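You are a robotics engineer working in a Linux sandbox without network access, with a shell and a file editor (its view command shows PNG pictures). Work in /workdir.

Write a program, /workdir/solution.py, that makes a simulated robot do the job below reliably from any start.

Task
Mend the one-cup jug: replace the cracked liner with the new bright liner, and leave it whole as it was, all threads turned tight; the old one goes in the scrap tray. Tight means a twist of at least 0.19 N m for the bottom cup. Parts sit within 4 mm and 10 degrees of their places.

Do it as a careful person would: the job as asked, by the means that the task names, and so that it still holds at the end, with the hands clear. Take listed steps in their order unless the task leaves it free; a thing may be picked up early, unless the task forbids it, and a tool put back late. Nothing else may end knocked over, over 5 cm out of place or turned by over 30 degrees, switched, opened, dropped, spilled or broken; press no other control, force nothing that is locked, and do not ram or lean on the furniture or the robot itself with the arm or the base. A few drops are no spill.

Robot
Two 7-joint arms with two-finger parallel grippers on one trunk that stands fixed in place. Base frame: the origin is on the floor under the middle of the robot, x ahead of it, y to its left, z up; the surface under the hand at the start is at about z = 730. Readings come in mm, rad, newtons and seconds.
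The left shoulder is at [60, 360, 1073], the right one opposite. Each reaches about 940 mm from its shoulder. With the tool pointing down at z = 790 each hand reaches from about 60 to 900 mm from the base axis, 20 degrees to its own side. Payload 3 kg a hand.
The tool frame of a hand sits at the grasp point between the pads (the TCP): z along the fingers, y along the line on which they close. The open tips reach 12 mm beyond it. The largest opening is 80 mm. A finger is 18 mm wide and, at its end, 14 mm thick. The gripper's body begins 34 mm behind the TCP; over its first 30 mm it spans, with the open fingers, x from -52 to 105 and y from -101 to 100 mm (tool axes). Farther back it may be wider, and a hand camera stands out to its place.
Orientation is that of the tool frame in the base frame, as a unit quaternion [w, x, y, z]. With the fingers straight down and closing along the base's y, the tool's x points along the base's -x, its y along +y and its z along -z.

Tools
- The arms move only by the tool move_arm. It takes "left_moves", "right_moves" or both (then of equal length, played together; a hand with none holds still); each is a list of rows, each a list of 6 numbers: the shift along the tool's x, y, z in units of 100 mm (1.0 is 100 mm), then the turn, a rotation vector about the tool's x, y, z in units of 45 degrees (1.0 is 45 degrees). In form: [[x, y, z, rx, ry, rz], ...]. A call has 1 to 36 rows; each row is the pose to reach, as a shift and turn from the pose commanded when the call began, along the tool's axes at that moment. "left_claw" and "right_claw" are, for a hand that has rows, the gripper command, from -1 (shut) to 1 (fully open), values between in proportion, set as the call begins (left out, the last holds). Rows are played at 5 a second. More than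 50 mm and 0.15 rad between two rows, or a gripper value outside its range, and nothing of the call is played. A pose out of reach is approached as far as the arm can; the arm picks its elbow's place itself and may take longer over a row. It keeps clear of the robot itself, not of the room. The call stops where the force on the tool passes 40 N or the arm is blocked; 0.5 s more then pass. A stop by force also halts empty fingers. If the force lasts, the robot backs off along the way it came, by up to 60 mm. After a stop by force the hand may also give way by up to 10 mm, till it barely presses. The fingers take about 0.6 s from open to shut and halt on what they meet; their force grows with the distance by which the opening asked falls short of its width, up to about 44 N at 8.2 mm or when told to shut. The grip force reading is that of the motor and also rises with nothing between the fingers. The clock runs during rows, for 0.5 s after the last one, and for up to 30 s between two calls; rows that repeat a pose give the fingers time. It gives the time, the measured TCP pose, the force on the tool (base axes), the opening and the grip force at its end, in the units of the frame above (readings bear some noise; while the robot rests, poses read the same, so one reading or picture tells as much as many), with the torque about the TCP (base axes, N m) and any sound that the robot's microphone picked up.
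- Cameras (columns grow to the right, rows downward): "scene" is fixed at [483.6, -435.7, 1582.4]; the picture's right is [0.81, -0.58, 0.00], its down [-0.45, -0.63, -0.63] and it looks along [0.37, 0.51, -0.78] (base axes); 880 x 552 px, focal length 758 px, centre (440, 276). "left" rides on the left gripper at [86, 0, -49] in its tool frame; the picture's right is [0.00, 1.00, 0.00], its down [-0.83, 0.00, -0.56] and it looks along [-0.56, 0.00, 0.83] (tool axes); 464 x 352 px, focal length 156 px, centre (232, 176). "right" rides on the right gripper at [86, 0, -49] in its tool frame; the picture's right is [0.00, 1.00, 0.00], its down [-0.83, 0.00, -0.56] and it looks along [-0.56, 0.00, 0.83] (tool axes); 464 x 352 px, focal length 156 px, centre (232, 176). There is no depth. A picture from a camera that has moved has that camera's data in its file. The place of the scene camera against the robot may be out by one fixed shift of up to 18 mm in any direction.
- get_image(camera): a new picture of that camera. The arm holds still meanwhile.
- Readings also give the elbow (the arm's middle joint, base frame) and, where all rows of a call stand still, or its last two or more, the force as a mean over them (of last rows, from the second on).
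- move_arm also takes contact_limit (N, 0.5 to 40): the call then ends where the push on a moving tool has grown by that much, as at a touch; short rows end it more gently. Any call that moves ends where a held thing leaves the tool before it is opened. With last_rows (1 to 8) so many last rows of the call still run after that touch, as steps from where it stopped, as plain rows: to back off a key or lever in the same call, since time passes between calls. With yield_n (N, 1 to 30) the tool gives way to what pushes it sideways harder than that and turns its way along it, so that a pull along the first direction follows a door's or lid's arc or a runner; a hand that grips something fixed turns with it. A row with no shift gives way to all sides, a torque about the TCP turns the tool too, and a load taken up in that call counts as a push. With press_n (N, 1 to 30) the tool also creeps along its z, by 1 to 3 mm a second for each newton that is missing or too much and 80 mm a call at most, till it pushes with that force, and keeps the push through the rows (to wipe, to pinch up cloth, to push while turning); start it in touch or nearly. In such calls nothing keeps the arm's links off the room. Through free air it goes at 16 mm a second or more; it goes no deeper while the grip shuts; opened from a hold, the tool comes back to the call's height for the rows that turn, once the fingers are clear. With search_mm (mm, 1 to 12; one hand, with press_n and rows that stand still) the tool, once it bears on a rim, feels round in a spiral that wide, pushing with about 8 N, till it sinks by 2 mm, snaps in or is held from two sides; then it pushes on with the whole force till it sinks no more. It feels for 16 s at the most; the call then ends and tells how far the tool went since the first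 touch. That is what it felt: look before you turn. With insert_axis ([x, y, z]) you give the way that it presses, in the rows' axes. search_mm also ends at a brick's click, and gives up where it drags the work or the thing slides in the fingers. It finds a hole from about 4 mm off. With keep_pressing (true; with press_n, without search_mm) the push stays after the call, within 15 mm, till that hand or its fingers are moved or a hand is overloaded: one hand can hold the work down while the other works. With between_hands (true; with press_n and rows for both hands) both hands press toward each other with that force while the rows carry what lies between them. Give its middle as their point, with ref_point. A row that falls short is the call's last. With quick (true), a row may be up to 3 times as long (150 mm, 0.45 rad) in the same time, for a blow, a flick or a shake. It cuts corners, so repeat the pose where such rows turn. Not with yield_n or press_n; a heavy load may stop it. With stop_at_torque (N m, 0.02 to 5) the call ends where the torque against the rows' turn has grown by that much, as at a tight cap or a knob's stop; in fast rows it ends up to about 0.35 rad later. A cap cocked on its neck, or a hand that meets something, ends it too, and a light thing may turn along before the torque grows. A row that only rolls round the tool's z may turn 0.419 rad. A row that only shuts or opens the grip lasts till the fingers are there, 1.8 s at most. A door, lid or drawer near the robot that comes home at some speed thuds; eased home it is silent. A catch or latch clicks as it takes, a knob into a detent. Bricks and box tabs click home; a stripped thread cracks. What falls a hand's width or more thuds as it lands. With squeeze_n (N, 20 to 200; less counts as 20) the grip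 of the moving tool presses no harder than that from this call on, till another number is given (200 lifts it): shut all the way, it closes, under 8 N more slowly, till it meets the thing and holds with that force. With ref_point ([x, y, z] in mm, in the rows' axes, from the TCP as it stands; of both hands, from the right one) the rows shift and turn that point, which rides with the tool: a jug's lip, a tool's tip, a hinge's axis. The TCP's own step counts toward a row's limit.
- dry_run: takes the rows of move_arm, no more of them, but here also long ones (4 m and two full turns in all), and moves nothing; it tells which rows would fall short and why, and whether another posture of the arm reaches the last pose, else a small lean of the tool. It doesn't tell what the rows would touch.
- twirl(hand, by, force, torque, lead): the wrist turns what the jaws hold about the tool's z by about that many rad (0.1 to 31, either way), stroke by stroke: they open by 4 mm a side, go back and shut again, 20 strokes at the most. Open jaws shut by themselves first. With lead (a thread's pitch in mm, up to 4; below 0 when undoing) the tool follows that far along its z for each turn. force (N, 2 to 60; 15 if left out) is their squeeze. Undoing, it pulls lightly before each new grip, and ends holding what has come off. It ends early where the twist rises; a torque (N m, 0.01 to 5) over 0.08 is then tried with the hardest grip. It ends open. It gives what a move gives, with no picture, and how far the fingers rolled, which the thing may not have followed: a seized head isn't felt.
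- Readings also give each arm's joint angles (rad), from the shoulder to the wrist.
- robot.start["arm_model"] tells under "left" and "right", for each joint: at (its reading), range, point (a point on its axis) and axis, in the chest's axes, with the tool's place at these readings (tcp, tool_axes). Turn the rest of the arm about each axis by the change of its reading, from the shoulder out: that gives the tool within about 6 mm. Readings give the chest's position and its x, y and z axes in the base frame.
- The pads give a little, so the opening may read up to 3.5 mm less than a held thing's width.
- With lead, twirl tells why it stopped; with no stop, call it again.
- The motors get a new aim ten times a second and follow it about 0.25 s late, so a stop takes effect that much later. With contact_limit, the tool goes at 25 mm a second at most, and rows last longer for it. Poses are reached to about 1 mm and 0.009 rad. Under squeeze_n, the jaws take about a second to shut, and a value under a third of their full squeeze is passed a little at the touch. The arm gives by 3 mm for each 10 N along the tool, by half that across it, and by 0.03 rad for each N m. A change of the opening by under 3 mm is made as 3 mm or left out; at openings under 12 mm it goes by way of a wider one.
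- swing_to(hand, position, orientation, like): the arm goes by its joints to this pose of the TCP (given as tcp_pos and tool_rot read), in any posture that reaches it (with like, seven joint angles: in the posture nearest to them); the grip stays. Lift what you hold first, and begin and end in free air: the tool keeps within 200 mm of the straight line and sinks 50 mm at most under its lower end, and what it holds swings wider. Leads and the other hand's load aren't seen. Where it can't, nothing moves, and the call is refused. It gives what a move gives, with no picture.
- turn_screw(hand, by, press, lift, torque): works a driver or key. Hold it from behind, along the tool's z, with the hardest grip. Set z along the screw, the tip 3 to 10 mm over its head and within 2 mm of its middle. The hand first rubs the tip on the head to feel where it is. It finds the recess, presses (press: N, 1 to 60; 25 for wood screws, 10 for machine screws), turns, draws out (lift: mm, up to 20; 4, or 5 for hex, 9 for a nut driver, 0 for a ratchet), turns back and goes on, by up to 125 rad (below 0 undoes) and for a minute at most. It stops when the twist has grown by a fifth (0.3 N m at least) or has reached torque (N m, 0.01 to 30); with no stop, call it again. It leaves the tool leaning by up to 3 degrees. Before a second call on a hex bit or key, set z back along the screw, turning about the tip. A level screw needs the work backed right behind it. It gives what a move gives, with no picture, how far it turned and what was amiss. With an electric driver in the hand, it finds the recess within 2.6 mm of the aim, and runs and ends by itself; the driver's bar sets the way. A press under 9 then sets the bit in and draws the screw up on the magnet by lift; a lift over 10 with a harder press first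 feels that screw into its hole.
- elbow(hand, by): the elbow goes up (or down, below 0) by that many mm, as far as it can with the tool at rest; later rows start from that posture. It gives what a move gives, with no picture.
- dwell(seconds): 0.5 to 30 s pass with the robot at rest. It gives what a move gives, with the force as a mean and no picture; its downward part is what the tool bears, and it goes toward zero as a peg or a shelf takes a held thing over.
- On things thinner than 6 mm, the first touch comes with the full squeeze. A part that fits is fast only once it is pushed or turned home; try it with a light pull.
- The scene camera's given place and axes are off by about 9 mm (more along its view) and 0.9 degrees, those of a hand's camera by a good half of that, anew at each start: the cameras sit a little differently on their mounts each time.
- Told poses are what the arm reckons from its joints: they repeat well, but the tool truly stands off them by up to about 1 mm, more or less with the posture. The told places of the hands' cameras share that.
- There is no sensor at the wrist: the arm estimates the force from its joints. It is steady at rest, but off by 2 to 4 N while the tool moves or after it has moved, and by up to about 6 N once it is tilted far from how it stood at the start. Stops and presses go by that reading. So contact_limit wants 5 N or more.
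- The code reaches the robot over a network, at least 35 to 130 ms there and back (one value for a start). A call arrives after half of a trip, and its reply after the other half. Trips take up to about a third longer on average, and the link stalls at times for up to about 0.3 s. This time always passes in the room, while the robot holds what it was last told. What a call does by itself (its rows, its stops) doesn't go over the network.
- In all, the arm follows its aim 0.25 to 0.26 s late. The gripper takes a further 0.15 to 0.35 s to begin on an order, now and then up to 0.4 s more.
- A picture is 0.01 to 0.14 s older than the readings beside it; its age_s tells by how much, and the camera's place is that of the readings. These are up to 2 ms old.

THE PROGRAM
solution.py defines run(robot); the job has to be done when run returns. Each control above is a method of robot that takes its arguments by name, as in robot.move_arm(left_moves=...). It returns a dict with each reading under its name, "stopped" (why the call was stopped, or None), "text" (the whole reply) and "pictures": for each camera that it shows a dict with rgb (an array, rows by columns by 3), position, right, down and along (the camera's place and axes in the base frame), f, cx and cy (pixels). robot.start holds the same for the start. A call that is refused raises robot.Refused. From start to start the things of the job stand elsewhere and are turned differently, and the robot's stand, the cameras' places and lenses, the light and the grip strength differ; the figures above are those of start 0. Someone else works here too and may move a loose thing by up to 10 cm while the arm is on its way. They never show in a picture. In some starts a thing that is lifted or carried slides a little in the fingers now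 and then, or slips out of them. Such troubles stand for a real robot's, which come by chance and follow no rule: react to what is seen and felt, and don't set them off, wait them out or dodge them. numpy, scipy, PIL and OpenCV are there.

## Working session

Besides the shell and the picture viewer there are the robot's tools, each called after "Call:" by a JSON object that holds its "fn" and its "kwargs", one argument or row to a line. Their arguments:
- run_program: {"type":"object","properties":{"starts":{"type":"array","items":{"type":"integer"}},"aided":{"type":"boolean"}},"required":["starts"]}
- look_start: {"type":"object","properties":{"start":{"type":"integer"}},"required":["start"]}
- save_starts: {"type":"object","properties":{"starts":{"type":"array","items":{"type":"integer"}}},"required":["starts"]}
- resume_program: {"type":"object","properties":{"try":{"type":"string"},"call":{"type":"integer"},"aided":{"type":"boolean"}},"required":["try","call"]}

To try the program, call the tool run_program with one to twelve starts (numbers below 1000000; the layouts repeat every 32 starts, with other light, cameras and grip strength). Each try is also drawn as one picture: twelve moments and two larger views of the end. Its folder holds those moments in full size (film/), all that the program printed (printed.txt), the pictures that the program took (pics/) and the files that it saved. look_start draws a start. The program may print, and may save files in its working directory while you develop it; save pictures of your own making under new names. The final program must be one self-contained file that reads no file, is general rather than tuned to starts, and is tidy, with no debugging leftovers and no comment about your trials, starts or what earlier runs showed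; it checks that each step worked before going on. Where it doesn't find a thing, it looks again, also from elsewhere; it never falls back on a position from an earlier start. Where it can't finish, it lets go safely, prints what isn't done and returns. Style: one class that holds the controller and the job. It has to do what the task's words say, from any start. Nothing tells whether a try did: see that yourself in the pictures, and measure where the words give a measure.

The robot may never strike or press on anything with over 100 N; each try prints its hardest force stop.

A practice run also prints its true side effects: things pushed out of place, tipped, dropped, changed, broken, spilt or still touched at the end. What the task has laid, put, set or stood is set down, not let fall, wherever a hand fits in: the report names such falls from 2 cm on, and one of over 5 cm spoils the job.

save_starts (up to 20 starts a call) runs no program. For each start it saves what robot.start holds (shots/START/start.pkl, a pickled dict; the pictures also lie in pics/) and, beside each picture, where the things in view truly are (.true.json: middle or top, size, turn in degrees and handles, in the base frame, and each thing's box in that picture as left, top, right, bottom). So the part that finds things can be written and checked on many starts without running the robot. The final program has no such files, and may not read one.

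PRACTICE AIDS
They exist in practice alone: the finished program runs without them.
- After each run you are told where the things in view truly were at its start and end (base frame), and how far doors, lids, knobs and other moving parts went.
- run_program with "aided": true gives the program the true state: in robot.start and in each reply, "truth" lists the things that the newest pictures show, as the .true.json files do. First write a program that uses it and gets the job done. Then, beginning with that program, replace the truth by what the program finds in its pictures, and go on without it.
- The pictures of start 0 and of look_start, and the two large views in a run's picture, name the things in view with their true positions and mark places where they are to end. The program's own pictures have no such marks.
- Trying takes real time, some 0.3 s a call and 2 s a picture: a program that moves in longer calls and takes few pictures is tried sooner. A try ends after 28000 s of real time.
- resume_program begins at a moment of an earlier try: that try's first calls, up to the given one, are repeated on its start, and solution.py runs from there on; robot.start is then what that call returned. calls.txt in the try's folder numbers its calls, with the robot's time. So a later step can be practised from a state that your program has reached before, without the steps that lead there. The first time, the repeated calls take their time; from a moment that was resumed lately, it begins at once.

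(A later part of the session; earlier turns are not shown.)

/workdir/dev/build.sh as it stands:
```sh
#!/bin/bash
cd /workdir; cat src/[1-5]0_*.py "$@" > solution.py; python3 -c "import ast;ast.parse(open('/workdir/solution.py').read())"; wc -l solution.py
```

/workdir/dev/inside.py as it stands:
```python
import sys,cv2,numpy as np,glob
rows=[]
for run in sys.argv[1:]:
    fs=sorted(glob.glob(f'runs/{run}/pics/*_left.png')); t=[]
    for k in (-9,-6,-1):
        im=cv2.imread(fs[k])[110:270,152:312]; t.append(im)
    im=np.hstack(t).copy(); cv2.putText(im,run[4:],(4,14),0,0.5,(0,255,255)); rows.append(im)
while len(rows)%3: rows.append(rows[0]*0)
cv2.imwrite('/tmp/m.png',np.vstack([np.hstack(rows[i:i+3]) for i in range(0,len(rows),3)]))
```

```bash
cd /workdir && cut -c1-190 runs/064_start328/log.txt
```

```text
 334.6 #  0 -0.2  1.0  > recover
 334.6 #  0 -0.2  1.0    > locate cup
 337.7 #  4 -0.2  1.0      identify cup [0, 1] q 0.61 [556.7 459.7 764.2] axis [0. 0. 1.] err [0.7 9.7 0.2] truetilt 180
 341.6 #  8 -0.4  1.0      identify cup [2, 3] q 0.67 [553.8 450.8 764.2] axis [ 0.  0. -1.] err [-2.2  0.8  0.2] truetilt 180
 341.6 #  8 -0.4  1.0    > locate tray
 349.1 # 13 -0.3  0.6      identify tray [4, 5] q 0.72 [ 769.6 -149.5  747.5] axis [0. 0. 1.] err [1.6 2.5 0.5] truetilt 0
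 349.1 # 13 -0.3  0.6  > assemble
 355.6 # 16  0.1  1.0        fit pad [6] q 0.76 [710.  81. 892.] moved [2.3 0.4 0. ] err [ 1. -0.  0.] truetilt 0 
 355.6 # 16  0.1  1.0      confirm left pad True
 355.6 # 16  0.1  1.0    seated pad True
 355.6 # 16  0.1  1.0    > refit cup
 355.6 # 16  0.1  1.0      > pick cup
 355.6 # 17  0.1  1.0        plan_grip left cup (array([553.5, 450.8, 771.7]), array([ 0., -8.,  0.]))
 360.6 # 20 -0.5  1.0          identify cup [2, 3, 7] q 0.56 [556.  450.3 764.2] axis [ 0.  0. -1.] err [-0.   0.3  0.2] truetilt 180
 360.6 # 20 -0.5  1.0        confirm left cup True
 365.2 # 22 -0.4  1.0        feel left [555.9, 450.0, 771.4] above -0.3
 366.9 # 23 -0.4  1.0        grip left cup [555.7, 450.6, 771.5] w 65.8
 366.9 # 23 -0.4  1.0      > park left
 366.9 # 24 -0.4  1.0        plan_parking left (array([565. , 275.6, 770.6]), array([ 0., 76.,  0.]))
 373.0 # 26 -0.1  1.0        > gauge left
 373.0 # 27 -0.1  1.0        > set_down left
 378.5 # 29 -0.1  1.0            stop left [565.6, 275.8, 769.1] stopped in row 11 (left hand): the force on the tool changed by as much as was asked; the  None [-0.9, 0.9, -0.8]
 378.5 # 29 -0.1  1.0          feel left [565.6, 275.8, 769.1] above 2.5
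 381.7 # 31 -0.1  1.0          feel left [565.4, 276.1, 773.0] above 0.3
 382.9 # 32 -0.1  1.0        > locate cup
 390.4 # 37 -0.3  1.0          identify cup [9, 10] q 0.81 [561.1 274.1 763. ] axis [-1. -0.  0.] err [-0.9  0.1  0. ] truetilt 90
 390.4 # 37 -0.3  1.0      > pick cup
 390.4 # 38 -0.3  1.0        plan_grip left cup (array([555.3, 274. , 767.1]), array([  0.2, -12. ,   0.8]))
 394.0 # 41 -0.2  1.0          identify cup [9, 10, 11] q 0.83 [561.2 274.6 763. ] axis [-1.  0.  0.] err [-0.8  0.6  0. ] truetilt 90
 394.0 # 41 -0.2  1.0        confirm left cup True
 398.7 # 43  0.0  1.0        feel left [555.6, 274.1, 767.6] above 0.5
 400.6 # 44  0.0  1.0        grip left cup [555.5, 274.1, 767.5] w 65.1
 400.6 # 44  0.0  1.0      > park left
 400.6 # 45  0.0  1.0        plan_parking left (array([562.2, 290.6, 772.4]), array([ 0., 78.,  0.]))
 407.2 # 47 -0.2  1.0        > gauge left
 407.2 # 48 -0.2  1.0          fit cup [12] q 0.17 [557.8 291.  968.9] moved [ 0.   0.  -2.3] err [-0.2 -0.  -2.1] truetilt 1 
 407.2 # 48 -0.2  1.0        > set_down left
 413.0 # 50 -0.1  1.0            stop left [562.3, 291.6, 771.2] stopped in row 11 (left hand): the force on the tool changed by as much as was asked; the  None [-2.7, 1.4, 1.8]
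 413.0 # 50 -0.1  1.0          feel left [562.3, 291.6, 771.2] above 2.8
 415.7 # 52 -0.1  1.0            stop left [562.6, 291.6, 771.2] stopped in row 3 (left hand): the force on the tool changed by as much as was asked; the c None [0.0, 1.2, -0.1]
 415.7 # 52 -0.1  1.0          feel left [562.6, 291.6, 771.2] above 3.2
 416.8 # 53 -0.1  1.0      > pick cup
 416.8 # 54 -0.1  1.0        plan_grip left cup (array([557.8, 291.6, 769.2]), array([ 0., -0.,  0.]))
 423.4 # 58 -0.3  1.0          fit cup [13] q 0.90 [557.4 291.3 764.2] moved [-0.4 -0.3  0. ] err [-0.6  0.3  0.2] truetilt 0 
 423.4 # 58 -0.3  1.0        confirm left cup True
 427.5 # 60 -0.2  1.0        feel left [558.2, 291.0, 769.3] above 0.1
 429.1 # 61 -0.2  1.0        grip left cup [558.1, 291.1, 769.2] w 65.4
 429.1 # 61 -0.2  1.0      > seat left
 429.1 # 62 -0.2  1.0        plan_seating left (array([708.5,  80.6, 897. ]), array([ 0., -0.,  0.]))
 435.3 # 64  0.0  1.0        > gauge left
 435.3 # 65  0.0  1.0          fit cup [14] q 0.47 [707.1  80.6 955.3] moved [ 0.   0.  -0.6] err [ 0.1 -0.4 -0.7] truetilt 0 
 435.3 # 66  0.0  1.0        plan_seating left (array([708.5,  80.6, 897.6]), array([ 0., -0.,  0.]))
 436.5 # 67  0.0  1.0        feel left [708.7, 80.5, 960.5] above -0.4
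 441.6 # 68  0.1  1.0        feel left [708.4, 80.2, 906.1] above 0.5
 442.6 # 69  0.1  1.0        feel left [708.7, 80.6, 905.7] above -0.4
 444.4 # 70  0.1  1.0        feel left [708.6, 80.2, 897.1] above 2.5
 446.8 # 72  0.1  1.0        feel left [708.1, 81.1, 893.9] above -0.0
 449.1 # 75  0.1  1.0        fit cup [15] q 0.72 [707.1  81.3 892. ] moved [-0.6  0.7  0. ] err [-0.9  0.3  0. ] truetilt 0 
 449.1 # 75  0.1  1.0      confirm left cup True
 449.1 # 75  0.1  1.0    seated cup True
 449.1 # 75  0.1  1.0  > tighten
 454.5 # 79  0.2  1.0      grip left cup [707.5, 80.2, 897.3] w 65.6
 462.3 # 81 -0.3  1.0    stroke 276 257.65912047033123 [706.8, 80.3, 894.9] q7 -2.923
 468.4 # 84  0.1  1.0      grip left cup [707.8, 80.3, 895.1] w 65.4
 475.8 # 86 -0.3  1.0    stroke 276 258.23207826546206 [707.8, 80.8, 892.8] q7 -3.182
 481.9 # 89  0.1  1.0      grip left cup [707.4, 81.3, 892.5] w 65.8
 489.1 # 91 -0.3  1.0    stroke 276 258.46126138351434 [707.2, 80.9, 889.2] q7 -3.199
 495.2 # 94  0.1  1.0      grip left cup [707.0, 80.5, 890.2] w 65.4
 498.5 # 95 -0.1  1.0      stop left [707.9, 80.6, 889.6] stopped in row 13 (left hand): the torque grew by the amount asked; the commanded pose is  None [0.5, 1.4, -1.0]
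 500.1 # 96 -0.1  1.0    stroke 276 118.60226359208042 [707.9, 80.6, 889.6] q7 -0.764
 505.1 # 99  0.2  1.0      grip left cup [707.8, 80.7, 889.5] w 65.3
 506.3 #100  0.2  1.0      stop left [708.3, 80.5, 889.4] stopped in row 3 (left hand): the torque grew by the amount asked; the commanded pose is n None [0.0, 0.3, -0.1]
 507.9 #101  0.2  1.0    stroke 60 1.718873385392456 [708.3, 80.5, 889.5] q7 1.405
 511.5 #104  0.2  1.0      grip left cup [707.3, 80.1, 890.3] w 65.8
 512.5 #105  0.2  1.0      stop left [708.0, 80.2, 890.3] stopped in row 3 (left hand): the torque grew by the amount asked; the commanded pose is n None [0.0, 0.4, -0.4]
 514.1 #106  0.2  1.0    stroke 60 1.2032113697747207 [708.0, 80.2, 890.4] q7 1.585
 517.9 #109  0.2  1.0      grip left cup [707.7, 80.1, 889.7] w 65.8
 519.0 #110  0.2  1.0      stop left [708.2, 80.0, 889.5] stopped in row 3 (left hand): the torque grew by the amount asked; the commanded pose is n None [-0.7, 0.9, -0.3]
 520.6 #111  0.2  1.0    stroke 60 1.4323944878270822 [708.2, 80.0, 889.6] q7 1.595
 522.1 #112  0.2  1.0    grip left cup [708.3, 80.0, 889.6] w 65.8
 532.0 #118 -0.0  1.0      fit cup [16, 17] q 0.94 [707.9  79.1 884.7] moved [ 0.2 -1.5 -3.3] err [-0.1  0.1 -0.3] truetilt 0 
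 532.0 #118 -0.0  1.0    cup_height 884.6894042816562
 532.0 #118 -0.0  1.0  > leave
```

```bash
cd /workdir && dev/build.sh && grep -cE "truth|open\(|pickle|imwrite|Spy|TODO|debug" solution.py; awk 'length>120' solution.py | wc -l; cp solution.py dev/final_065.py; md5sum solution.py; diff dev/final_061.py solution.py
```

```text
1072 solution.py
0
0
b2e753e618826224d5ff95f2e46c7dbf  solution.py
86c86,87
< # The work place: heights, and the stand with the jug in it about the jug's axis. The leaflet's shelf is behind it.
---
> # The work place, about the jug's axis: the bench, the stand with the jug in it, the leaflet's shelf behind it, and
> # the corner with the low and the tall parts of another job, some of which look like the jug's.
87a89
> BENCH = grid((-340, 230), (-575, 750), [TABLE])
89c91,92
< SHELF_BEHIND, SHELF_TOP, LEAFLET_SLOPE, WORK_RADIUS = 152, 840, 1.39, 400
---
> SHELF_BEHIND, SHELF_TOP, LEAFLET_SLOPE = 152, 840, 1.39
> CORNER = [grid((-80, 300), (400, 999), [760]), grid((-80, 300), (515, 999), [840])]
413a417,421
>     def in_work_place(self, points):
>         """Whether points are over the bench, but not in the other job's corner."""
>         bench, corner = (self.outside(self.footprint(area + self.jug), points) for area in (BENCH, CORNER[0]))
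>         return (bench < 0) & (corner > 0)
> 
418,419c426,427
<         distance = norm((plane - self.jug)[..., :2], axis=-1)
<         allowed = (plane[..., 0] < self.jug[0] + SHELF_BEHIND - 15) & (distance > 60) & (distance < WORK_RADIUS)
---
>         offset = (plane - self.jug)[..., :2]
>         allowed = self.in_work_place(plane) & (offset[..., 0] < SHELF_BEHIND - 15) & (norm(offset, axis=-1) > 60)
457,458c465,466
<         return points[:, 2].min() > TABLE - 5 and any(self.outside(footprint, points).min() < 5
<                                                       for footprint, _, _ in self.obstacles(name))
---
>         return any(self.outside(footprint, points).min() < 5 and TABLE - 5 < points[:, 2].min() < top + 20
>                    for footprint, top, _ in self.obstacles(name))
475c483
<         results = [result for result in results if self.jug is None or apart(result[1], self.jug) < WORK_RADIUS]
---
>         results = [result for result in results if self.jug is None or self.in_work_place(result[1])]
594c602
<         solids = [(points + self.jug, np.inf) for points in STAND]
---
>         solids = [(points + self.jug, np.inf) for points in STAND + CORNER]
```

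Call:
{"fn": "run_program", "kwargs": {
  "starts": [336,337,338,339,340,341,342,343,344,345,346,347],
  "aided": false
}}

```text
start 336: the program ran to its end; ended at 433 s after 270 calls; force stops 0; side effects: none; picture: runs/065_start336/film.png
truly, at the start (base frame, mm): one-cup jug middle [808.0, 110.0, 802.0], turned -90.0 degrees; bright liner middle [906.0, 242.0, 799.0], turned 45.0 degrees; bottom cup middle [808.0, 130.0, 885.0], turned -90.0 degrees; scrap top [773.0, -67.0, 734.0], turned -87.0 degrees; scrap tray middle [773.0, -67.0, 747.0], turned -87.0 degrees
truly, at the end (base frame, mm): one-cup jug middle [809.0, 109.0, 802.0], turned -88.0 degrees; bottom cup middle [808.0, 130.0, 885.0], turned -87.0 degrees; cracked liner middle [763.0, -66.0, 758.0], turned 2.0 degrees; scrap top [773.0, -67.0, 734.0], turned -87.0 degrees
The jug is mended.

start 337: the program ran to its end; ended at 473 s after 292 calls; force stops 0; side effects: none; picture: runs/065_start337/film.png
truly, at the start (base frame, mm): one-cup jug middle [808.0, 110.0, 802.0], turned -90.0 degrees; bright liner middle [803.0, 286.0, 799.0], turned -153.0 degrees; bottom cup middle [808.0, 130.0, 885.0], turned -90.0 degrees; scrap top [675.0, -114.0, 734.0], turned -101.0 degrees; scrap tray middle [675.0, -114.0, 747.0], turned -101.0 degrees
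truly, at the end (base frame, mm): one-cup jug middle [808.0, 109.0, 802.0], turned -90.0 degrees; bottom cup middle [808.0, 129.0, 885.0], turned -89.0 degrees; cracked liner middle [664.0, -110.0, 758.0], turned 173.0 degrees; scrap tray middle [675.0, -114.0, 747.0], turned -101.0 degrees
Setback: the cap is not where it was.
The jug is mended.

start 338: the program ran to its end; ended at 442 s after 272 calls; force stops 0; side effects: none; picture: runs/065_start338/film.png
truly, at the start (base frame, mm): one-cup jug middle [758.0, 10.0, 802.0], turned -90.0 degrees; bright liner middle [683.0, 279.0, 799.0], turned 158.0 degrees; bottom cup middle [758.0, 30.0, 885.0], turned -90.0 degrees; scrap top [736.0, -201.0, 734.0], turned -64.0 degrees; scrap tray middle [736.0, -201.0, 747.0], turned -64.0 degrees
truly, at the end (base frame, mm): one-cup jug middle [758.0, 8.0, 802.0], turned -90.0 degrees; bottom cup middle [758.0, 29.0, 885.0], turned -88.0 degrees; cracked liner middle [729.0, -204.0, 758.0], turned 25.0 degrees; scrap top [736.0, -201.0, 734.0], turned -64.0 degrees; pump bellows middle [708.0, 475.0, 744.0], turned -90.0 degrees; scrap tray middle [736.0, -201.0, 747.0], turned -64.0 degrees
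The jug is mended.

start 339: the program ran to its end; ended at 440 s after 272 calls; force stops 0; side effects: none; picture: runs/065_start339/film.png
truly, at the start (base frame, mm): one-cup jug middle [708.0, 10.0, 802.0], turned -90.0 degrees; bright liner middle [791.0, 33.0, 799.0], turned -41.0 degrees; bottom cup middle [708.0, 30.0, 885.0], turned -90.0 degrees; scrap top [585.0, -232.0, 734.0], turned -95.0 degrees; scrap tray middle [585.0, -232.0, 747.0], turned -95.0 degrees; leaflet middle [965.0, -15.0, 973.0], turned -88.0 degrees
truly, at the end (base frame, mm): one-cup jug middle [709.0, 9.0, 802.0], turned -90.0 degrees; bottom cup middle [709.0, 29.0, 885.0], turned -90.0 degrees; cracked liner middle [591.0, -232.0, 757.0], turned -4.0 degrees; scrap top [585.0, -232.0, 734.0], turned -95.0 degrees; scrap tray middle [585.0, -232.0, 747.0], turned -95.0 degrees; pump bellows middle [658.0, 475.0, 744.0], turned -90.0 degrees; pump spring middle [733.0, 470.0, 743.0], turned -90.0 degrees
The jug is mended.

start 340: the program ran to its end; ended at 440 s after 272 calls; force stops 0; side effects: none; picture: runs/065_start340/film.png
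truly, at the start (base frame, mm): one-cup jug middle [758.0, 160.0, 802.0], turned -90.0 degrees; bright liner middle [746.0, 385.0, 799.0], turned -6.0 degrees; bottom cup middle [758.0, 180.0, 885.0], turned -90.0 degrees; scrap top [721.0, -20.0, 734.0], turned -100.0 degrees; scrap tray middle [721.0, -20.0, 747.0], turned -100.0 degrees
truly, at the end (base frame, mm): one-cup jug middle [759.0, 159.0, 802.0], turned -90.0 degrees; bottom cup middle [759.0, 179.0, 885.0], turned -88.0 degrees; cracked liner middle [714.0, -19.0, 758.0], turned -10.0 degrees; scrap top [721.0, -20.0, 734.0], turned -100.0 degrees
The jug is mended.

start 341: the program ran to its end; ended at 426 s after 271 calls; force stops 0; side effects: none; picture: runs/065_start341/film.png
truly, at the start (base frame, mm): one-cup jug middle [708.0, 10.0, 802.0], turned -90.0 degrees; bright liner middle [748.0, 255.0, 799.0], turned -93.0 degrees; bottom cup middle [708.0, 30.0, 885.0], turned -90.0 degrees; scrap top [597.0, -184.0, 734.0], turned -91.0 degrees; scrap tray middle [597.0, -184.0, 747.0], turned -91.0 degrees
truly, at the end (base frame, mm): one-cup jug middle [709.0, 9.0, 802.0], turned -90.0 degrees; bottom cup middle [709.0, 30.0, 885.0], turned -89.0 degrees; cracked liner middle [616.0, -186.0, 758.0], turned -2.0 degrees; scrap top [597.0, -184.0, 734.0], turned -91.0 degrees; scrap tray middle [597.0, -184.0, 747.0], turned -91.0 degrees
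The jug is mended.

start 342: the program ran to its end; ended at 452 s after 302 calls; force stops 0; side effects: none; picture: runs/065_start342/film.png
truly, at the start (base frame, mm): one-cup jug middle [708.0, 110.0, 802.0], turned -90.0 degrees; bright liner middle [743.0, 412.0, 799.0], turned 122.0 degrees; bottom cup middle [708.0, 130.0, 885.0], turned -90.0 degrees; scrap top [691.0, -89.0, 734.0], turned -122.0 degrees; scrap tray middle [691.0, -89.0, 747.0], turned -122.0 degrees
truly, at the end (base frame, mm): one-cup jug middle [708.0, 108.0, 802.0], turned -89.0 degrees; bottom cup middle [708.0, 129.0, 885.0], turned -89.0 degrees; cracked liner middle [685.0, -84.0, 758.0], turned -31.0 degrees; pump bellows middle [658.0, 575.0, 744.0], turned -90.0 degrees
Setback: the cap is not where it was.
The jug is mended.

start 343: the program ran to its end; ended at 443 s after 273 calls; force stops 0; side effects: none; picture: runs/065_start343/film.png
truly, at the start (base frame, mm): one-cup jug middle [708.0, 10.0, 802.0], turned -90.0 degrees; bright liner middle [732.0, 171.0, 799.0], turned -24.0 degrees; bottom cup middle [708.0, 30.0, 885.0], turned -90.0 degrees; scrap top [662.0, -166.0, 734.0], turned -95.0 degrees; pump bellows middle [658.0, 475.0, 744.0], turned -90.0 degrees; pump spring middle [733.0, 470.0, 743.0], turned -90.0 degrees; scrap tray middle [662.0, -166.0, 747.0], turned -95.0 degrees; press cap middle [813.0, 450.0, 737.0], turned -90.0 degrees
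truly, at the end (base frame, mm): one-cup jug middle [708.0, 8.0, 802.0], turned -90.0 degrees; bottom cup middle [708.0, 29.0, 885.0], turned -88.0 degrees; cracked liner middle [661.0, -166.0, 758.0], turned -5.0 degrees; scrap top [662.0, -166.0, 734.0], turned -95.0 degrees; pump bellows middle [658.0, 475.0, 744.0], turned -90.0 degrees; scrap tray middle [662.0, -166.0, 747.0], turned -95.0 degrees; pump spring middle [733.0, 470.0, 743.0], turned -90.0 degrees
The jug is mended.

start 344: the program ran to its end; ended at 434 s after 277 calls; force stops 0; side effects: none; picture: runs/065_start344/film.png
truly, at the start (base frame, mm): one-cup jug middle [708.0, -41.0, 802.0], turned -90.0 degrees; bright liner middle [770.0, 168.0, 799.0], turned -170.0 degrees; bottom cup middle [708.0, -20.0, 885.0], turned -90.0 degrees; scrap top [611.0, -282.0, 734.0], turned -70.0 degrees; scrap tray middle [611.0, -282.0, 747.0], turned -70.0 degrees
truly, at the end (base frame, mm): one-cup jug middle [709.0, -41.0, 802.0], turned -90.0 degrees; bottom cup middle [709.0, -21.0, 885.0], turned -89.0 degrees; cracked liner middle [604.0, -285.0, 758.0], turned 20.0 degrees; scrap top [611.0, -282.0, 734.0], turned -70.0 degrees; scrap tray middle [611.0, -282.0, 747.0], turned -70.0 degrees; pump spring middle [733.0, 420.0, 743.0], turned -90.0 degrees
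The jug is mended.

start 345: the program ran to its end; ended at 428 s after 274 calls; force stops 0; side effects: none; picture: runs/065_start345/film.png
truly, at the start (base frame, mm): one-cup jug middle [708.0, 10.0, 802.0], turned -90.0 degrees; bright liner middle [812.0, 47.0, 799.0], turned -57.0 degrees; bottom cup middle [708.0, 30.0, 885.0], turned -90.0 degrees; scrap top [562.0, -104.0, 734.0], turned -76.0 degrees; leaflet middle [975.0, -24.0, 973.0], turned -89.0 degrees; scrap tray middle [562.0, -104.0, 747.0], turned -76.0 degrees
truly, at the end (base frame, mm): one-cup jug middle [708.0, 8.0, 802.0], turned -89.0 degrees; bottom cup middle [708.0, 29.0, 885.0], turned -87.0 degrees; cracked liner middle [555.0, -106.0, 758.0], turned 13.0 degrees; scrap top [562.0, -104.0, 734.0], turned -76.0 degrees; pump bellows middle [658.0, 475.0, 744.0], turned -90.0 degrees; scrap tray middle [562.0, -104.0, 747.0], turned -76.0 degrees
The jug is mended.

start 346: the program ran to its end; ended at 427 s after 271 calls; force stops 0; side effects: none; picture: runs/065_start346/film.png
truly, at the start (base frame, mm): one-cup jug middle [708.0, 10.0, 802.0], turned -90.0 degrees; bright liner middle [778.0, 160.0, 799.0], turned -55.0 degrees; bottom cup middle [708.0, 30.0, 885.0], turned -90.0 degrees; scrap top [670.0, -175.0, 734.0], turned -79.0 degrees; scrap tray middle [670.0, -175.0, 747.0], turned -79.0 degrees; leaflet middle [962.0, -7.0, 973.0], turned -90.0 degrees; pump bellows middle [658.0, 475.0, 744.0], turned -90.0 degrees; pump spring middle [733.0, 470.0, 743.0], turned -90.0 degrees; press cap middle [813.0, 450.0, 737.0], turned -90.0 degrees
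truly, at the end (base frame, mm): one-cup jug middle [709.0, 9.0, 802.0], turned -90.0 degrees; bottom cup middle [709.0, 30.0, 885.0], turned -87.0 degrees; cracked liner middle [667.0, -174.0, 758.0], turned 10.0 degrees; scrap top [670.0, -175.0, 734.0], turned -79.0 degrees; scrap tray middle [670.0, -175.0, 747.0], turned -79.0 degrees
The jug is mended.

start 347: the program ran to its end; ended at 426 s after 270 calls; force stops 0; side effects: none; picture: runs/065_start347/film.png
truly, at the start (base frame, mm): one-cup jug middle [708.0, 110.0, 802.0], turned -90.0 degrees; bright liner middle [657.0, 242.0, 799.0], turned -146.0 degrees; bottom cup middle [708.0, 130.0, 885.0], turned -90.0 degrees; scrap top [669.0, -75.0, 734.0], turned -129.0 degrees; scrap tray middle [669.0, -75.0, 747.0], turned -129.0 degrees
truly, at the end (base frame, mm): one-cup jug middle [708.0, 108.0, 802.0], turned -90.0 degrees; bottom cup middle [708.0, 129.0, 885.0], turned -88.0 degrees; cracked liner middle [670.0, -76.0, 758.0], turned -39.0 degrees; scrap top [669.0, -75.0, 734.0], turned -129.0 degrees; pump bellows middle [658.0, 575.0, 744.0], turned -90.0 degrees
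The jug is mended.
```

```bash
cd /workdir && python3 dev/inside.py $(cd runs; ls -d 065_*) && cp /tmp/m.png /tmp/in65.png; for s in 337 342; do ls runs/065_start$s/pics/*.png | sed 's/.*\///;s/.png//' | tail -32 | tr '\n' ' '; echo; done
```

```text
138_left 157_right 166_left 168_left 171_left 173_left 175_left 179_left 187_left 197_left 199_left 203_left 208_right 210_right 213_left 215_left 218_left 220_left 222_left 224_left 226_left 230_left 238_left 245_left 250_left 257_left 265_left 269_left 277_left 287_left 332_left 334_left 
141_left 161_right 170_left 173_left 175_left 177_left 179_left 183_left 191_left 201_left 203_left 207_left 212_right 214_right 217_left 219_left 222_left 224_left 226_left 228_left 230_left 234_left 242_left 249_left 253_left 261_left 274_left 278_left 286_left 296_left 341_left 343_left 
```

View /tmp/in65.png

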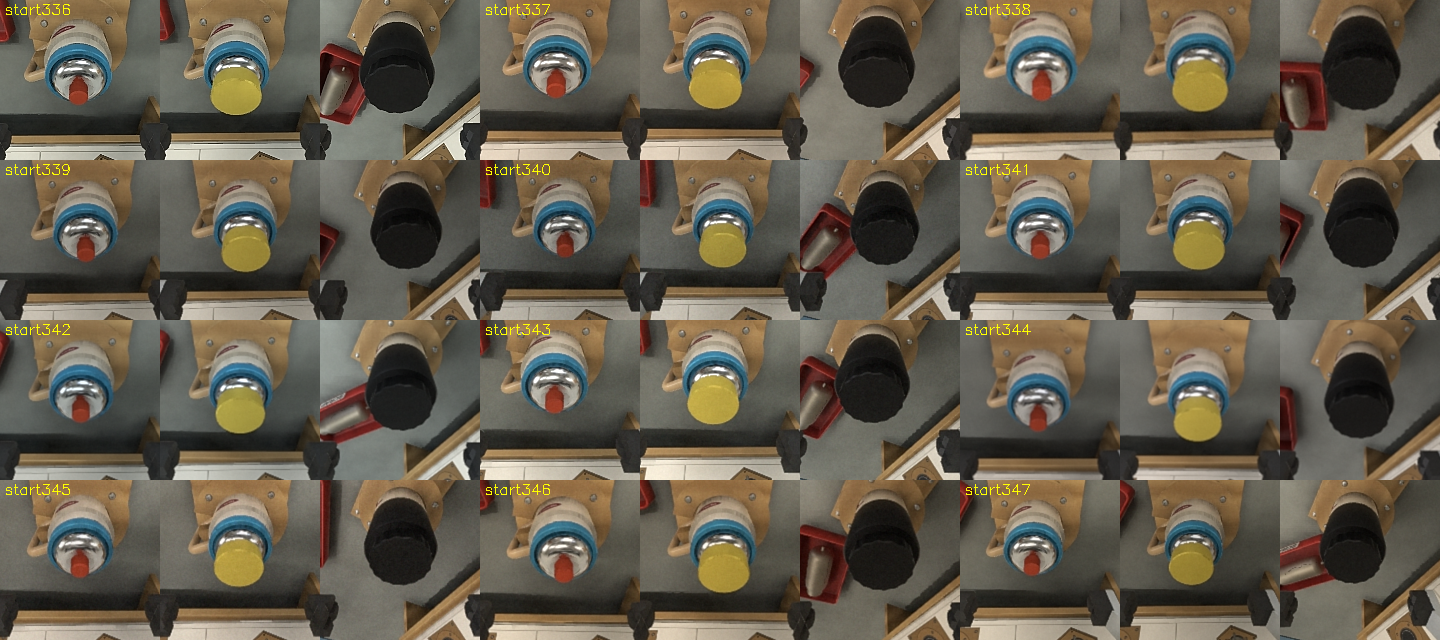

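Call:
{"fn": "run_program", "kwargs": {
  "starts": [348,349,350,351,352,353,354,355,356,357,358,359],
  "aided": false
}}

```text
start 348: the program ran to its end; ended at 440 s after 276 calls; force stops 0; side effects: none; picture: runs/066_start348/film.png
truly, at the start (base frame, mm): one-cup jug middle [758.0, 60.0, 802.0], turned -90.0 degrees; bright liner middle [855.0, 246.0, 799.0], turned 99.0 degrees; bottom cup middle [758.0, 80.0, 885.0], turned -90.0 degrees; scrap top [816.0, -189.0, 734.0], turned -105.0 degrees; scrap tray middle [816.0, -189.0, 747.0], turned -105.0 degrees
truly, at the end (base frame, mm): one-cup jug middle [758.0, 58.0, 802.0], turned -90.0 degrees; bottom cup middle [758.0, 79.0, 885.0], turned -87.0 degrees; cracked liner middle [820.0, -192.0, 758.0], turned -15.0 degrees; scrap top [811.0, -187.0, 734.0], turned -104.0 degrees
The jug is mended.

start 349: the program ran to its end; ended at 418 s after 271 calls; force stops 0; side effects: none; picture: runs/066_start349/film.png
truly, at the start (base frame, mm): one-cup jug middle [758.0, 59.0, 802.0], turned -90.0 degrees; bright liner middle [842.0, 221.0, 799.0], turned 61.0 degrees; bottom cup middle [758.0, 80.0, 885.0], turned -90.0 degrees; scrap top [735.0, -148.0, 734.0], turned -94.0 degrees; scrap tray middle [735.0, -148.0, 747.0], turned -94.0 degrees
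truly, at the end (base frame, mm): one-cup jug middle [759.0, 59.0, 802.0], turned -90.0 degrees; bottom cup middle [759.0, 79.0, 885.0], turned -85.0 degrees; cracked liner middle [729.0, -148.0, 758.0], turned -3.0 degrees; scrap top [735.0, -148.0, 734.0], turned -94.0 degrees; pump bellows middle [708.0, 525.0, 744.0], turned -90.0 degrees
The jug is mended.

start 350: the program ran to its end; ended at 435 s after 278 calls; force stops 0; side effects: none; picture: runs/066_start350/film.png
truly, at the start (base frame, mm): one-cup jug middle [708.0, 109.0, 802.0], turned -90.0 degrees; bright liner middle [766.0, 281.0, 799.0], turned 176.0 degrees; bottom cup middle [708.0, 130.0, 885.0], turned -90.0 degrees; scrap top [785.0, -138.0, 734.0], turned -64.0 degrees; scrap tray middle [785.0, -138.0, 747.0], turned -64.0 degrees
truly, at the end (base frame, mm): one-cup jug middle [709.0, 108.0, 802.0], turned -89.0 degrees; bottom cup middle [708.0, 129.0, 885.0], turned -87.0 degrees; cracked liner middle [800.0, -132.0, 758.0], turned 25.0 degrees; scrap top [780.0, -139.0, 734.0], turned -64.0 degrees; pump bellows middle [658.0, 575.0, 744.0], turned -90.0 degrees
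The jug is mended.

start 351: the program ran to its end; ended at 439 s after 272 calls; force stops 0; side effects: none; picture: runs/066_start351/film.png
truly, at the start (base frame, mm): one-cup jug middle [808.0, 110.0, 802.0], turned -90.0 degrees; bright liner middle [708.0, 73.0, 799.0], turned -150.0 degrees; bottom cup middle [808.0, 130.0, 885.0], turned -90.0 degrees; scrap top [814.0, -113.0, 734.0], turned -121.0 degrees; scrap tray middle [814.0, -113.0, 747.0], turned -121.0 degrees
truly, at the end (base frame, mm): one-cup jug middle [809.0, 109.0, 802.0], turned -88.0 degrees; bottom cup middle [808.0, 129.0, 885.0], turned -86.0 degrees; cracked liner middle [808.0, -110.0, 758.0], turned -32.0 degrees
The jug is mended.

start 352: the program ran to its end; ended at 445 s after 271 calls; force stops 0; side effects: none; picture: runs/066_start352/film.png
truly, at the start (base frame, mm): one-cup jug middle [758.0, 59.0, 802.0], turned -90.0 degrees; bright liner middle [651.0, 187.0, 799.0], turned -21.0 degrees; bottom cup middle [758.0, 80.0, 885.0], turned -90.0 degrees; scrap top [793.0, -166.0, 734.0], turned -73.0 degrees; scrap tray middle [793.0, -166.0, 747.0], turned -73.0 degrees
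truly, at the end (base frame, mm): one-cup jug middle [759.0, 59.0, 802.0], turned -90.0 degrees; bottom cup middle [759.0, 80.0, 885.0], turned -88.0 degrees; cracked liner middle [797.0, -166.0, 758.0], turned 16.0 degrees; scrap top [793.0, -166.0, 734.0], turned -73.0 degrees
The jug is mended.

start 353: the program ran to its end; ended at 473 s after 312 calls; force stops 0; side effects: none; picture: runs/066_start353/film.png
truly, at the start (base frame, mm): one-cup jug middle [708.0, 10.0, 802.0], turned -90.0 degrees; bright liner middle [672.0, 218.0, 799.0], turned -151.0 degrees; bottom cup middle [708.0, 30.0, 885.0], turned -90.0 degrees; scrap top [738.0, -228.0, 734.0], turned -108.0 degrees; scrap tray middle [738.0, -228.0, 747.0], turned -108.0 degrees
truly, at the end (base frame, mm): one-cup jug middle [708.0, 9.0, 802.0], turned -89.0 degrees; bottom cup middle [708.0, 30.0, 885.0], turned -86.0 degrees; cracked liner middle [731.0, -227.0, 758.0], turned -19.0 degrees; scrap top [738.0, -228.0, 734.0], turned -108.0 degrees; pump bellows middle [658.0, 475.0, 744.0], turned -90.0 degrees; pump spring middle [733.0, 470.0, 743.0], turned -90.0 degrees; scrap tray middle [738.0, -228.0, 747.0], turned -108.0 degrees
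Setback: the new liner slipped out of the fingers.
The jug is mended.

start 354: the program ran to its end; ended at 462 s after 305 calls; force stops 0; side effects: none; picture: runs/066_start354/film.png
truly, at the start (base frame, mm): one-cup jug middle [758.0, 60.0, 802.0], turned -90.0 degrees; bright liner middle [659.0, 64.0, 799.0], turned -125.0 degrees; bottom cup middle [758.0, 80.0, 885.0], turned -90.0 degrees; scrap top [683.0, -136.0, 734.0], turned -125.0 degrees; scrap tray middle [683.0, -136.0, 747.0], turned -125.0 degrees; leaflet middle [1017.0, 30.0, 973.0], turned -90.0 degrees
truly, at the end (base frame, mm): one-cup jug middle [758.0, 59.0, 802.0], turned -89.0 degrees; bottom cup middle [758.0, 79.0, 885.0], turned -86.0 degrees; cracked liner middle [678.0, -134.0, 758.0], turned -35.0 degrees; scrap top [683.0, -136.0, 734.0], turned -125.0 degrees; scrap tray middle [683.0, -136.0, 747.0], turned -125.0 degrees
Setback: the old liner slipped out of the fingers.
The jug is mended.

start 355: the program ran to its end; ended at 467 s after 283 calls; force stops 0; side effects: none; picture: runs/066_start355/film.png
truly, at the start (base frame, mm): one-cup jug middle [758.0, 60.0, 802.0], turned -90.0 degrees; bright liner middle [582.0, 145.0, 799.0], turned 23.0 degrees; bottom cup middle [758.0, 80.0, 885.0], turned -90.0 degrees; scrap top [826.0, -202.0, 734.0], turned -71.0 degrees; scrap tray middle [826.0, -202.0, 747.0], turned -71.0 degrees; pump bellows middle [708.0, 525.0, 744.0], turned -90.0 degrees; leaflet middle [1019.0, 17.0, 973.0], turned -92.0 degrees
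truly, at the end (base frame, mm): one-cup jug middle [758.0, 59.0, 802.0], turned -90.0 degrees; bottom cup middle [758.0, 79.0, 885.0], turned -87.0 degrees; cracked liner middle [836.0, -199.0, 758.0], turned 19.0 degrees; scrap top [819.0, -204.0, 734.0], turned -71.0 degrees; pump bellows middle [708.0, 525.0, 744.0], turned -90.0 degrees
The jug is mended.

start 356: the program ran to its end; ended at 442 s after 267 calls; force stops 0; side effects: none; picture: runs/066_start356/film.png
truly, at the start (base frame, mm): one-cup jug middle [758.0, 110.0, 802.0], turned -90.0 degrees; bright liner middle [692.0, 276.0, 799.0], turned -22.0 degrees; bottom cup middle [758.0, 130.0, 885.0], turned -90.0 degrees; scrap top [701.0, -105.0, 734.0], turned -104.0 degrees; scrap tray middle [701.0, -105.0, 747.0], turned -104.0 degrees
truly, at the end (base frame, mm): one-cup jug middle [759.0, 109.0, 802.0], turned -90.0 degrees; bottom cup middle [759.0, 130.0, 885.0], turned -88.0 degrees; cracked liner middle [702.0, -103.0, 758.0], turned -14.0 degrees; scrap top [701.0, -105.0, 734.0], turned -104.0 degrees
The jug is mended.

start 357: the program ran to its end; ended at 452 s after 290 calls; force stops 0; side effects: none; picture: runs/066_start357/film.png
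truly, at the start (base frame, mm): one-cup jug middle [708.0, 9.0, 802.0], turned -90.0 degrees; bright liner middle [728.0, 177.0, 799.0], turned -113.0 degrees; bottom cup middle [708.0, 30.0, 885.0], turned -90.0 degrees; scrap top [793.0, -204.0, 734.0], turned -84.0 degrees; leaflet middle [972.0, -15.0, 973.0], turned -89.0 degrees
truly, at the end (base frame, mm): one-cup jug middle [708.0, 8.0, 802.0], turned -90.0 degrees; bottom cup middle [708.0, 29.0, 885.0], turned -88.0 degrees; cracked liner middle [809.0, -202.0, 757.0], turned 6.0 degrees; scrap top [789.0, -204.0, 734.0], turned -84.0 degrees; pump bellows middle [658.0, 475.0, 744.0], turned -90.0 degrees; pump spring middle [733.0, 470.0, 743.0], turned -90.0 degrees
The jug is mended.

start 358: the program ran to its end; ended at 430 s after 271 calls; force stops 0; side effects: none; picture: runs/066_start358/film.png
truly, at the start (base frame, mm): one-cup jug middle [758.0, 160.0, 802.0], turned -90.0 degrees; bright liner middle [751.0, 320.0, 799.0], turned 67.0 degrees; bottom cup middle [758.0, 180.0, 885.0], turned -90.0 degrees; scrap top [780.0, -55.0, 734.0], turned -115.0 degrees
truly, at the end (base frame, mm): one-cup jug middle [758.0, 158.0, 802.0], turned -89.0 degrees; bottom cup middle [758.0, 179.0, 885.0], turned -85.0 degrees; cracked liner middle [783.0, -59.0, 757.0], turned -26.0 degrees; scrap top [780.0, -55.0, 734.0], turned -115.0 degrees
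The jug is mended.

start 359: the program ran to its end; ended at 441 s after 276 calls; force stops 0; side effects: none; picture: runs/066_start359/film.png
truly, at the start (base frame, mm): one-cup jug middle [758.0, 10.0, 802.0], turned -90.0 degrees; bright liner middle [788.0, 198.0, 799.0], turned -34.0 degrees; bottom cup middle [758.0, 30.0, 885.0], turned -90.0 degrees; scrap top [804.0, -252.0, 734.0], turned -120.0 degrees; scrap tray middle [804.0, -252.0, 747.0], turned -120.0 degrees; pump bellows middle [708.0, 475.0, 744.0], turned -90.0 degrees
truly, at the end (base frame, mm): one-cup jug middle [759.0, 9.0, 802.0], turned -90.0 degrees; bottom cup middle [758.0, 29.0, 885.0], turned -86.0 degrees; cracked liner middle [808.0, -254.0, 757.0], turned -30.0 degrees; scrap top [804.0, -252.0, 734.0], turned -120.0 degrees; pump bellows middle [708.0, 475.0, 744.0], turned -90.0 degrees
The jug is mended.
```

Call:
{"fn": "run_program", "kwargs": {
  "starts": [360,361,362,363,364,365,366,367,368,369,370,371],
  "aided": false
}}

```text
start 360: the program ran to its end; ended at 453 s after 276 calls; force stops 0; side effects: none; picture: runs/067_start360/film.png
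truly, at the start (base frame, mm): one-cup jug middle [708.0, 60.0, 802.0], turned -90.0 degrees; bright liner middle [722.0, 255.0, 799.0], turned -106.0 degrees; bottom cup middle [708.0, 80.0, 885.0], turned -90.0 degrees; scrap top [774.0, -150.0, 734.0], turned -76.0 degrees; pump bellows middle [658.0, 525.0, 744.0], turned -90.0 degrees; pump spring middle [733.0, 520.0, 743.0], turned -90.0 degrees; scrap tray middle [774.0, -150.0, 747.0], turned -76.0 degrees; press cap middle [813.0, 500.0, 737.0], turned -90.0 degrees
truly, at the end (base frame, mm): one-cup jug middle [708.0, 58.0, 802.0], turned -89.0 degrees; bottom cup middle [708.0, 79.0, 885.0], turned -89.0 degrees; cracked liner middle [780.0, -147.0, 758.0], turned 14.0 degrees; scrap top [769.0, -151.0, 734.0], turned -76.0 degrees; pump bellows middle [658.0, 525.0, 744.0], turned -90.0 degrees; pump spring middle [733.0, 520.0, 743.0], turned -90.0 degrees
The jug is mended.

start 361: the program ran to its end; ended at 444 s after 272 calls; force stops 0; side effects: none; picture: runs/067_start361/film.png
truly, at the start (base frame, mm): one-cup jug middle [758.0, 59.0, 802.0], turned -90.0 degrees; bright liner middle [829.0, 299.0, 799.0], turned -83.0 degrees; bottom cup middle [758.0, 80.0, 885.0], turned -90.0 degrees; scrap top [647.0, -170.0, 734.0], turned -121.0 degrees; scrap tray middle [647.0, -170.0, 747.0], turned -121.0 degrees
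truly, at the end (base frame, mm): one-cup jug middle [759.0, 58.0, 802.0], turned -90.0 degrees; bottom cup middle [759.0, 79.0, 885.0], turned -89.0 degrees; cracked liner middle [670.0, -186.0, 757.0], turned -31.0 degrees; scrap top [647.0, -170.0, 734.0], turned -121.0 degrees; scrap tray middle [647.0, -170.0, 747.0], turned -121.0 degrees
The jug is mended.

start 362: the program ran to its end; ended at 438 s after 267 calls; force stops 0; side effects: none; picture: runs/067_start362/film.png
truly, at the start (base frame, mm): one-cup jug middle [708.0, 109.0, 802.0], turned -90.0 degrees; bright liner middle [725.0, 274.0, 799.0], turned -92.0 degrees; bottom cup middle [708.0, 130.0, 885.0], turned -90.0 degrees; scrap top [664.0, -108.0, 734.0], turned -108.0 degrees; scrap tray middle [664.0, -108.0, 747.0], turned -108.0 degrees
truly, at the end (base frame, mm): one-cup jug middle [709.0, 109.0, 802.0], turned -90.0 degrees; bottom cup middle [709.0, 129.0, 885.0], turned -88.0 degrees; cracked liner middle [668.0, -110.0, 758.0], turned -18.0 degrees; scrap top [664.0, -108.0, 734.0], turned -108.0 degrees; scrap tray middle [664.0, -108.0, 747.0], turned -108.0 degrees
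The jug is mended.

start 363: the program ran to its end; ended at 468 s after 292 calls; force stops 0; side effects: none; picture: runs/067_start363/film.png
truly, at the start (base frame, mm): one-cup jug middle [708.0, 110.0, 802.0], turned -90.0 degrees; bright liner middle [665.0, 284.0, 799.0], turned -60.0 degrees; bottom cup middle [708.0, 130.0, 885.0], turned -90.0 degrees; scrap top [715.0, -97.0, 734.0], turned -96.0 degrees; scrap tray middle [715.0, -97.0, 747.0], turned -96.0 degrees; leaflet middle [969.0, 77.0, 973.0], turned -92.0 degrees; pump bellows middle [658.0, 575.0, 744.0], turned -90.0 degrees
truly, at the end (base frame, mm): one-cup jug middle [708.0, 108.0, 802.0], turned -90.0 degrees; bottom cup middle [708.0, 129.0, 885.0], turned -88.0 degrees; cracked liner middle [708.0, -95.0, 758.0], turned -6.0 degrees; scrap top [715.0, -97.0, 734.0], turned -96.0 degrees; pump bellows middle [658.0, 575.0, 744.0], turned -90.0 degrees
Setback: the cap is not where it was.
The jug is mended.

start 364: the program ran to its end; ended at 475 s after 293 calls; force stops 0; side effects: none; picture: runs/067_start364/film.png
truly, at the start (base frame, mm): one-cup jug middle [758.0, 60.0, 802.0], turned -90.0 degrees; bright liner middle [861.0, -8.0, 799.0], turned 165.0 degrees; bottom cup middle [758.0, 80.0, 885.0], turned -90.0 degrees; scrap top [620.0, -156.0, 734.0], turned -72.0 degrees; scrap tray middle [620.0, -156.0, 747.0], turned -72.0 degrees
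truly, at the end (base frame, mm): one-cup jug middle [759.0, 60.0, 802.0], turned -90.0 degrees; bottom cup middle [759.0, 80.0, 885.0], turned -88.0 degrees; cracked liner middle [621.0, -154.0, 758.0], turned 18.0 degrees; scrap top [620.0, -156.0, 734.0], turned -72.0 degrees; scrap tray middle [620.0, -156.0, 747.0], turned -72.0 degrees
The jug is mended.

start 365: the program ran to its end; ended at 429 s after 270 calls; force stops 0; side effects: none; picture: runs/067_start365/film.png
truly, at the start (base frame, mm): one-cup jug middle [808.0, 109.0, 802.0], turned -90.0 degrees; bright liner middle [769.0, 236.0, 799.0], turned 156.0 degrees; bottom cup middle [808.0, 130.0, 885.0], turned -90.0 degrees; scrap top [742.0, -105.0, 734.0], turned -59.0 degrees
truly, at the end (base frame, mm): one-cup jug middle [809.0, 108.0, 802.0], turned -90.0 degrees; bottom cup middle [809.0, 129.0, 885.0], turned -88.0 degrees; cracked liner middle [742.0, -105.0, 758.0], turned 34.0 degrees; scrap top [742.0, -105.0, 734.0], turned -59.0 degrees
The jug is mended.

start 366: the program ran to its end; ended at 427 s after 270 calls; force stops 0; side effects: none; picture: runs/067_start366/film.png
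truly, at the start (base frame, mm): one-cup jug middle [758.0, 60.0, 802.0], turned -90.0 degrees; bright liner middle [841.0, 102.0, 799.0], turned -19.0 degrees; bottom cup middle [758.0, 80.0, 885.0], turned -90.0 degrees; scrap top [720.0, -193.0, 734.0], turned -74.0 degrees; scrap tray middle [720.0, -193.0, 747.0], turned -74.0 degrees
truly, at the end (base frame, mm): one-cup jug middle [758.0, 59.0, 802.0], turned -90.0 degrees; bottom cup middle [758.0, 79.0, 885.0], turned -87.0 degrees; cracked liner middle [724.0, -194.0, 758.0], turned 16.0 degrees; scrap top [720.0, -193.0, 734.0], turned -74.0 degrees; scrap tray middle [720.0, -193.0, 747.0], turned -74.0 degrees; pump bellows middle [708.0, 525.0, 744.0], turned -90.0 degrees
The jug is mended.

start 367: the program ran to its end; ended at 450 s after 293 calls; force stops 0; side effects: none; picture: runs/067_start367/film.png
truly, at the start (base frame, mm): one-cup jug middle [708.0, 110.0, 802.0], turned -90.0 degrees; bright liner middle [710.0, 287.0, 799.0], turned 34.0 degrees; bottom cup middle [708.0, 130.0, 885.0], turned -90.0 degrees; scrap top [724.0, -101.0, 734.0], turned -122.0 degrees; scrap tray middle [724.0, -101.0, 747.0], turned -122.0 degrees; pump bellows middle [658.0, 575.0, 744.0], turned -90.0 degrees; pump spring middle [733.0, 570.0, 743.0], turned -90.0 degrees
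truly, at the end (base frame, mm): one-cup jug middle [708.0, 108.0, 802.0], turned -90.0 degrees; bottom cup middle [708.0, 129.0, 885.0], turned -89.0 degrees; cracked liner middle [748.0, -116.0, 757.0], turned -33.0 degrees; scrap top [724.0, -101.0, 734.0], turned -122.0 degrees
Setback: the cap is not where it was.
The jug is mended.

start 368: the program ran to its end; ended at 446 s after 270 calls; force stops 0; side effects: none; picture: runs/067_start368/film.png
truly, at the start (base frame, mm): one-cup jug middle [808.0, 109.0, 802.0], turned -90.0 degrees; bright liner middle [906.0, 241.0, 799.0], turned 45.0 degrees; bottom cup middle [808.0, 130.0, 885.0], turned -90.0 degrees; scrap top [773.0, -68.0, 734.0], turned -87.0 degrees
truly, at the end (base frame, mm): one-cup jug middle [809.0, 109.0, 802.0], turned -90.0 degrees; bottom cup middle [809.0, 129.0, 885.0], turned -87.0 degrees; cracked liner middle [765.0, -68.0, 758.0], turned 2.0 degrees; scrap top [773.0, -68.0, 734.0], turned -87.0 degrees
The jug is mended.

start 369: the program ran to its end; ended at 439 s after 267 calls; force stops 0; side effects: none; picture: runs/067_start369/film.png
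truly, at the start (base frame, mm): one-cup jug middle [808.0, 109.0, 802.0], turned -90.0 degrees; bright liner middle [804.0, 286.0, 799.0], turned -153.0 degrees; bottom cup middle [808.0, 130.0, 885.0], turned -90.0 degrees; scrap top [675.0, -114.0, 734.0], turned -101.0 degrees; scrap tray middle [675.0, -114.0, 747.0], turned -101.0 degrees
truly, at the end (base frame, mm): one-cup jug middle [809.0, 110.0, 802.0], turned -90.0 degrees; bottom cup middle [809.0, 130.0, 885.0], turned -89.0 degrees; cracked liner middle [672.0, -111.0, 758.0], turned -10.0 degrees; scrap top [675.0, -114.0, 734.0], turned -101.0 degrees; scrap tray middle [675.0, -114.0, 747.0], turned -101.0 degrees
The jug is mended.

start 370: the program ran to its end; ended at 496 s after 302 calls; force stops 0; side effects: none; picture: runs/067_start370/film.png
truly, at the start (base frame, mm): one-cup jug middle [758.0, 9.0, 802.0], turned -90.0 degrees; bright liner middle [683.0, 279.0, 799.0], turned 158.0 degrees; bottom cup middle [758.0, 30.0, 885.0], turned -90.0 degrees; scrap top [736.0, -201.0, 734.0], turned -64.0 degrees; pump bellows middle [708.0, 475.0, 744.0], turned -90.0 degrees
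truly, at the end (base frame, mm): one-cup jug middle [758.0, 8.0, 802.0], turned -90.0 degrees; bottom cup middle [758.0, 29.0, 885.0], turned -90.0 degrees; cracked liner middle [740.0, -199.0, 758.0], turned 26.0 degrees; scrap top [736.0, -201.0, 734.0], turned -64.0 degrees; pump bellows middle [708.0, 475.0, 744.0], turned -90.0 degrees; scrap tray middle [736.0, -201.0, 747.0], turned -64.0 degrees
Setback: the old liner slipped out of the fingers.
The jug is mended.

start 371: the program ran to its end; ended at 529 s after 338 calls; force stops 0; side effects: none; picture: runs/067_start371/film.png
truly, at the start (base frame, mm): one-cup jug middle [708.0, 10.0, 802.0], turned -90.0 degrees; bright liner middle [791.0, 33.0, 799.0], turned -41.0 degrees; bottom cup middle [708.0, 30.0, 885.0], turned -90.0 degrees; scrap top [585.0, -232.0, 734.0], turned -95.0 degrees; scrap tray middle [585.0, -232.0, 747.0], turned -95.0 degrees; pump bellows middle [658.0, 475.0, 744.0], turned -90.0 degrees; pump spring middle [733.0, 470.0, 743.0], turned -90.0 degrees
truly, at the end (base frame, mm): one-cup jug middle [709.0, 9.0, 802.0], turned -90.0 degrees; bottom cup middle [709.0, 30.0, 885.0], turned -87.0 degrees; cracked liner middle [589.0, -232.0, 758.0], turned -6.0 degrees; scrap top [585.0, -232.0, 734.0], turned -95.0 degrees; scrap tray middle [585.0, -232.0, 747.0], turned -95.0 degrees; pump bellows middle [658.0, 475.0, 744.0], turned -90.0 degrees; pump spring middle [733.0, 470.0, 743.0], turned -90.0 degrees
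Setback: the pad slipped out of the fingers.
The jug is mended.
```

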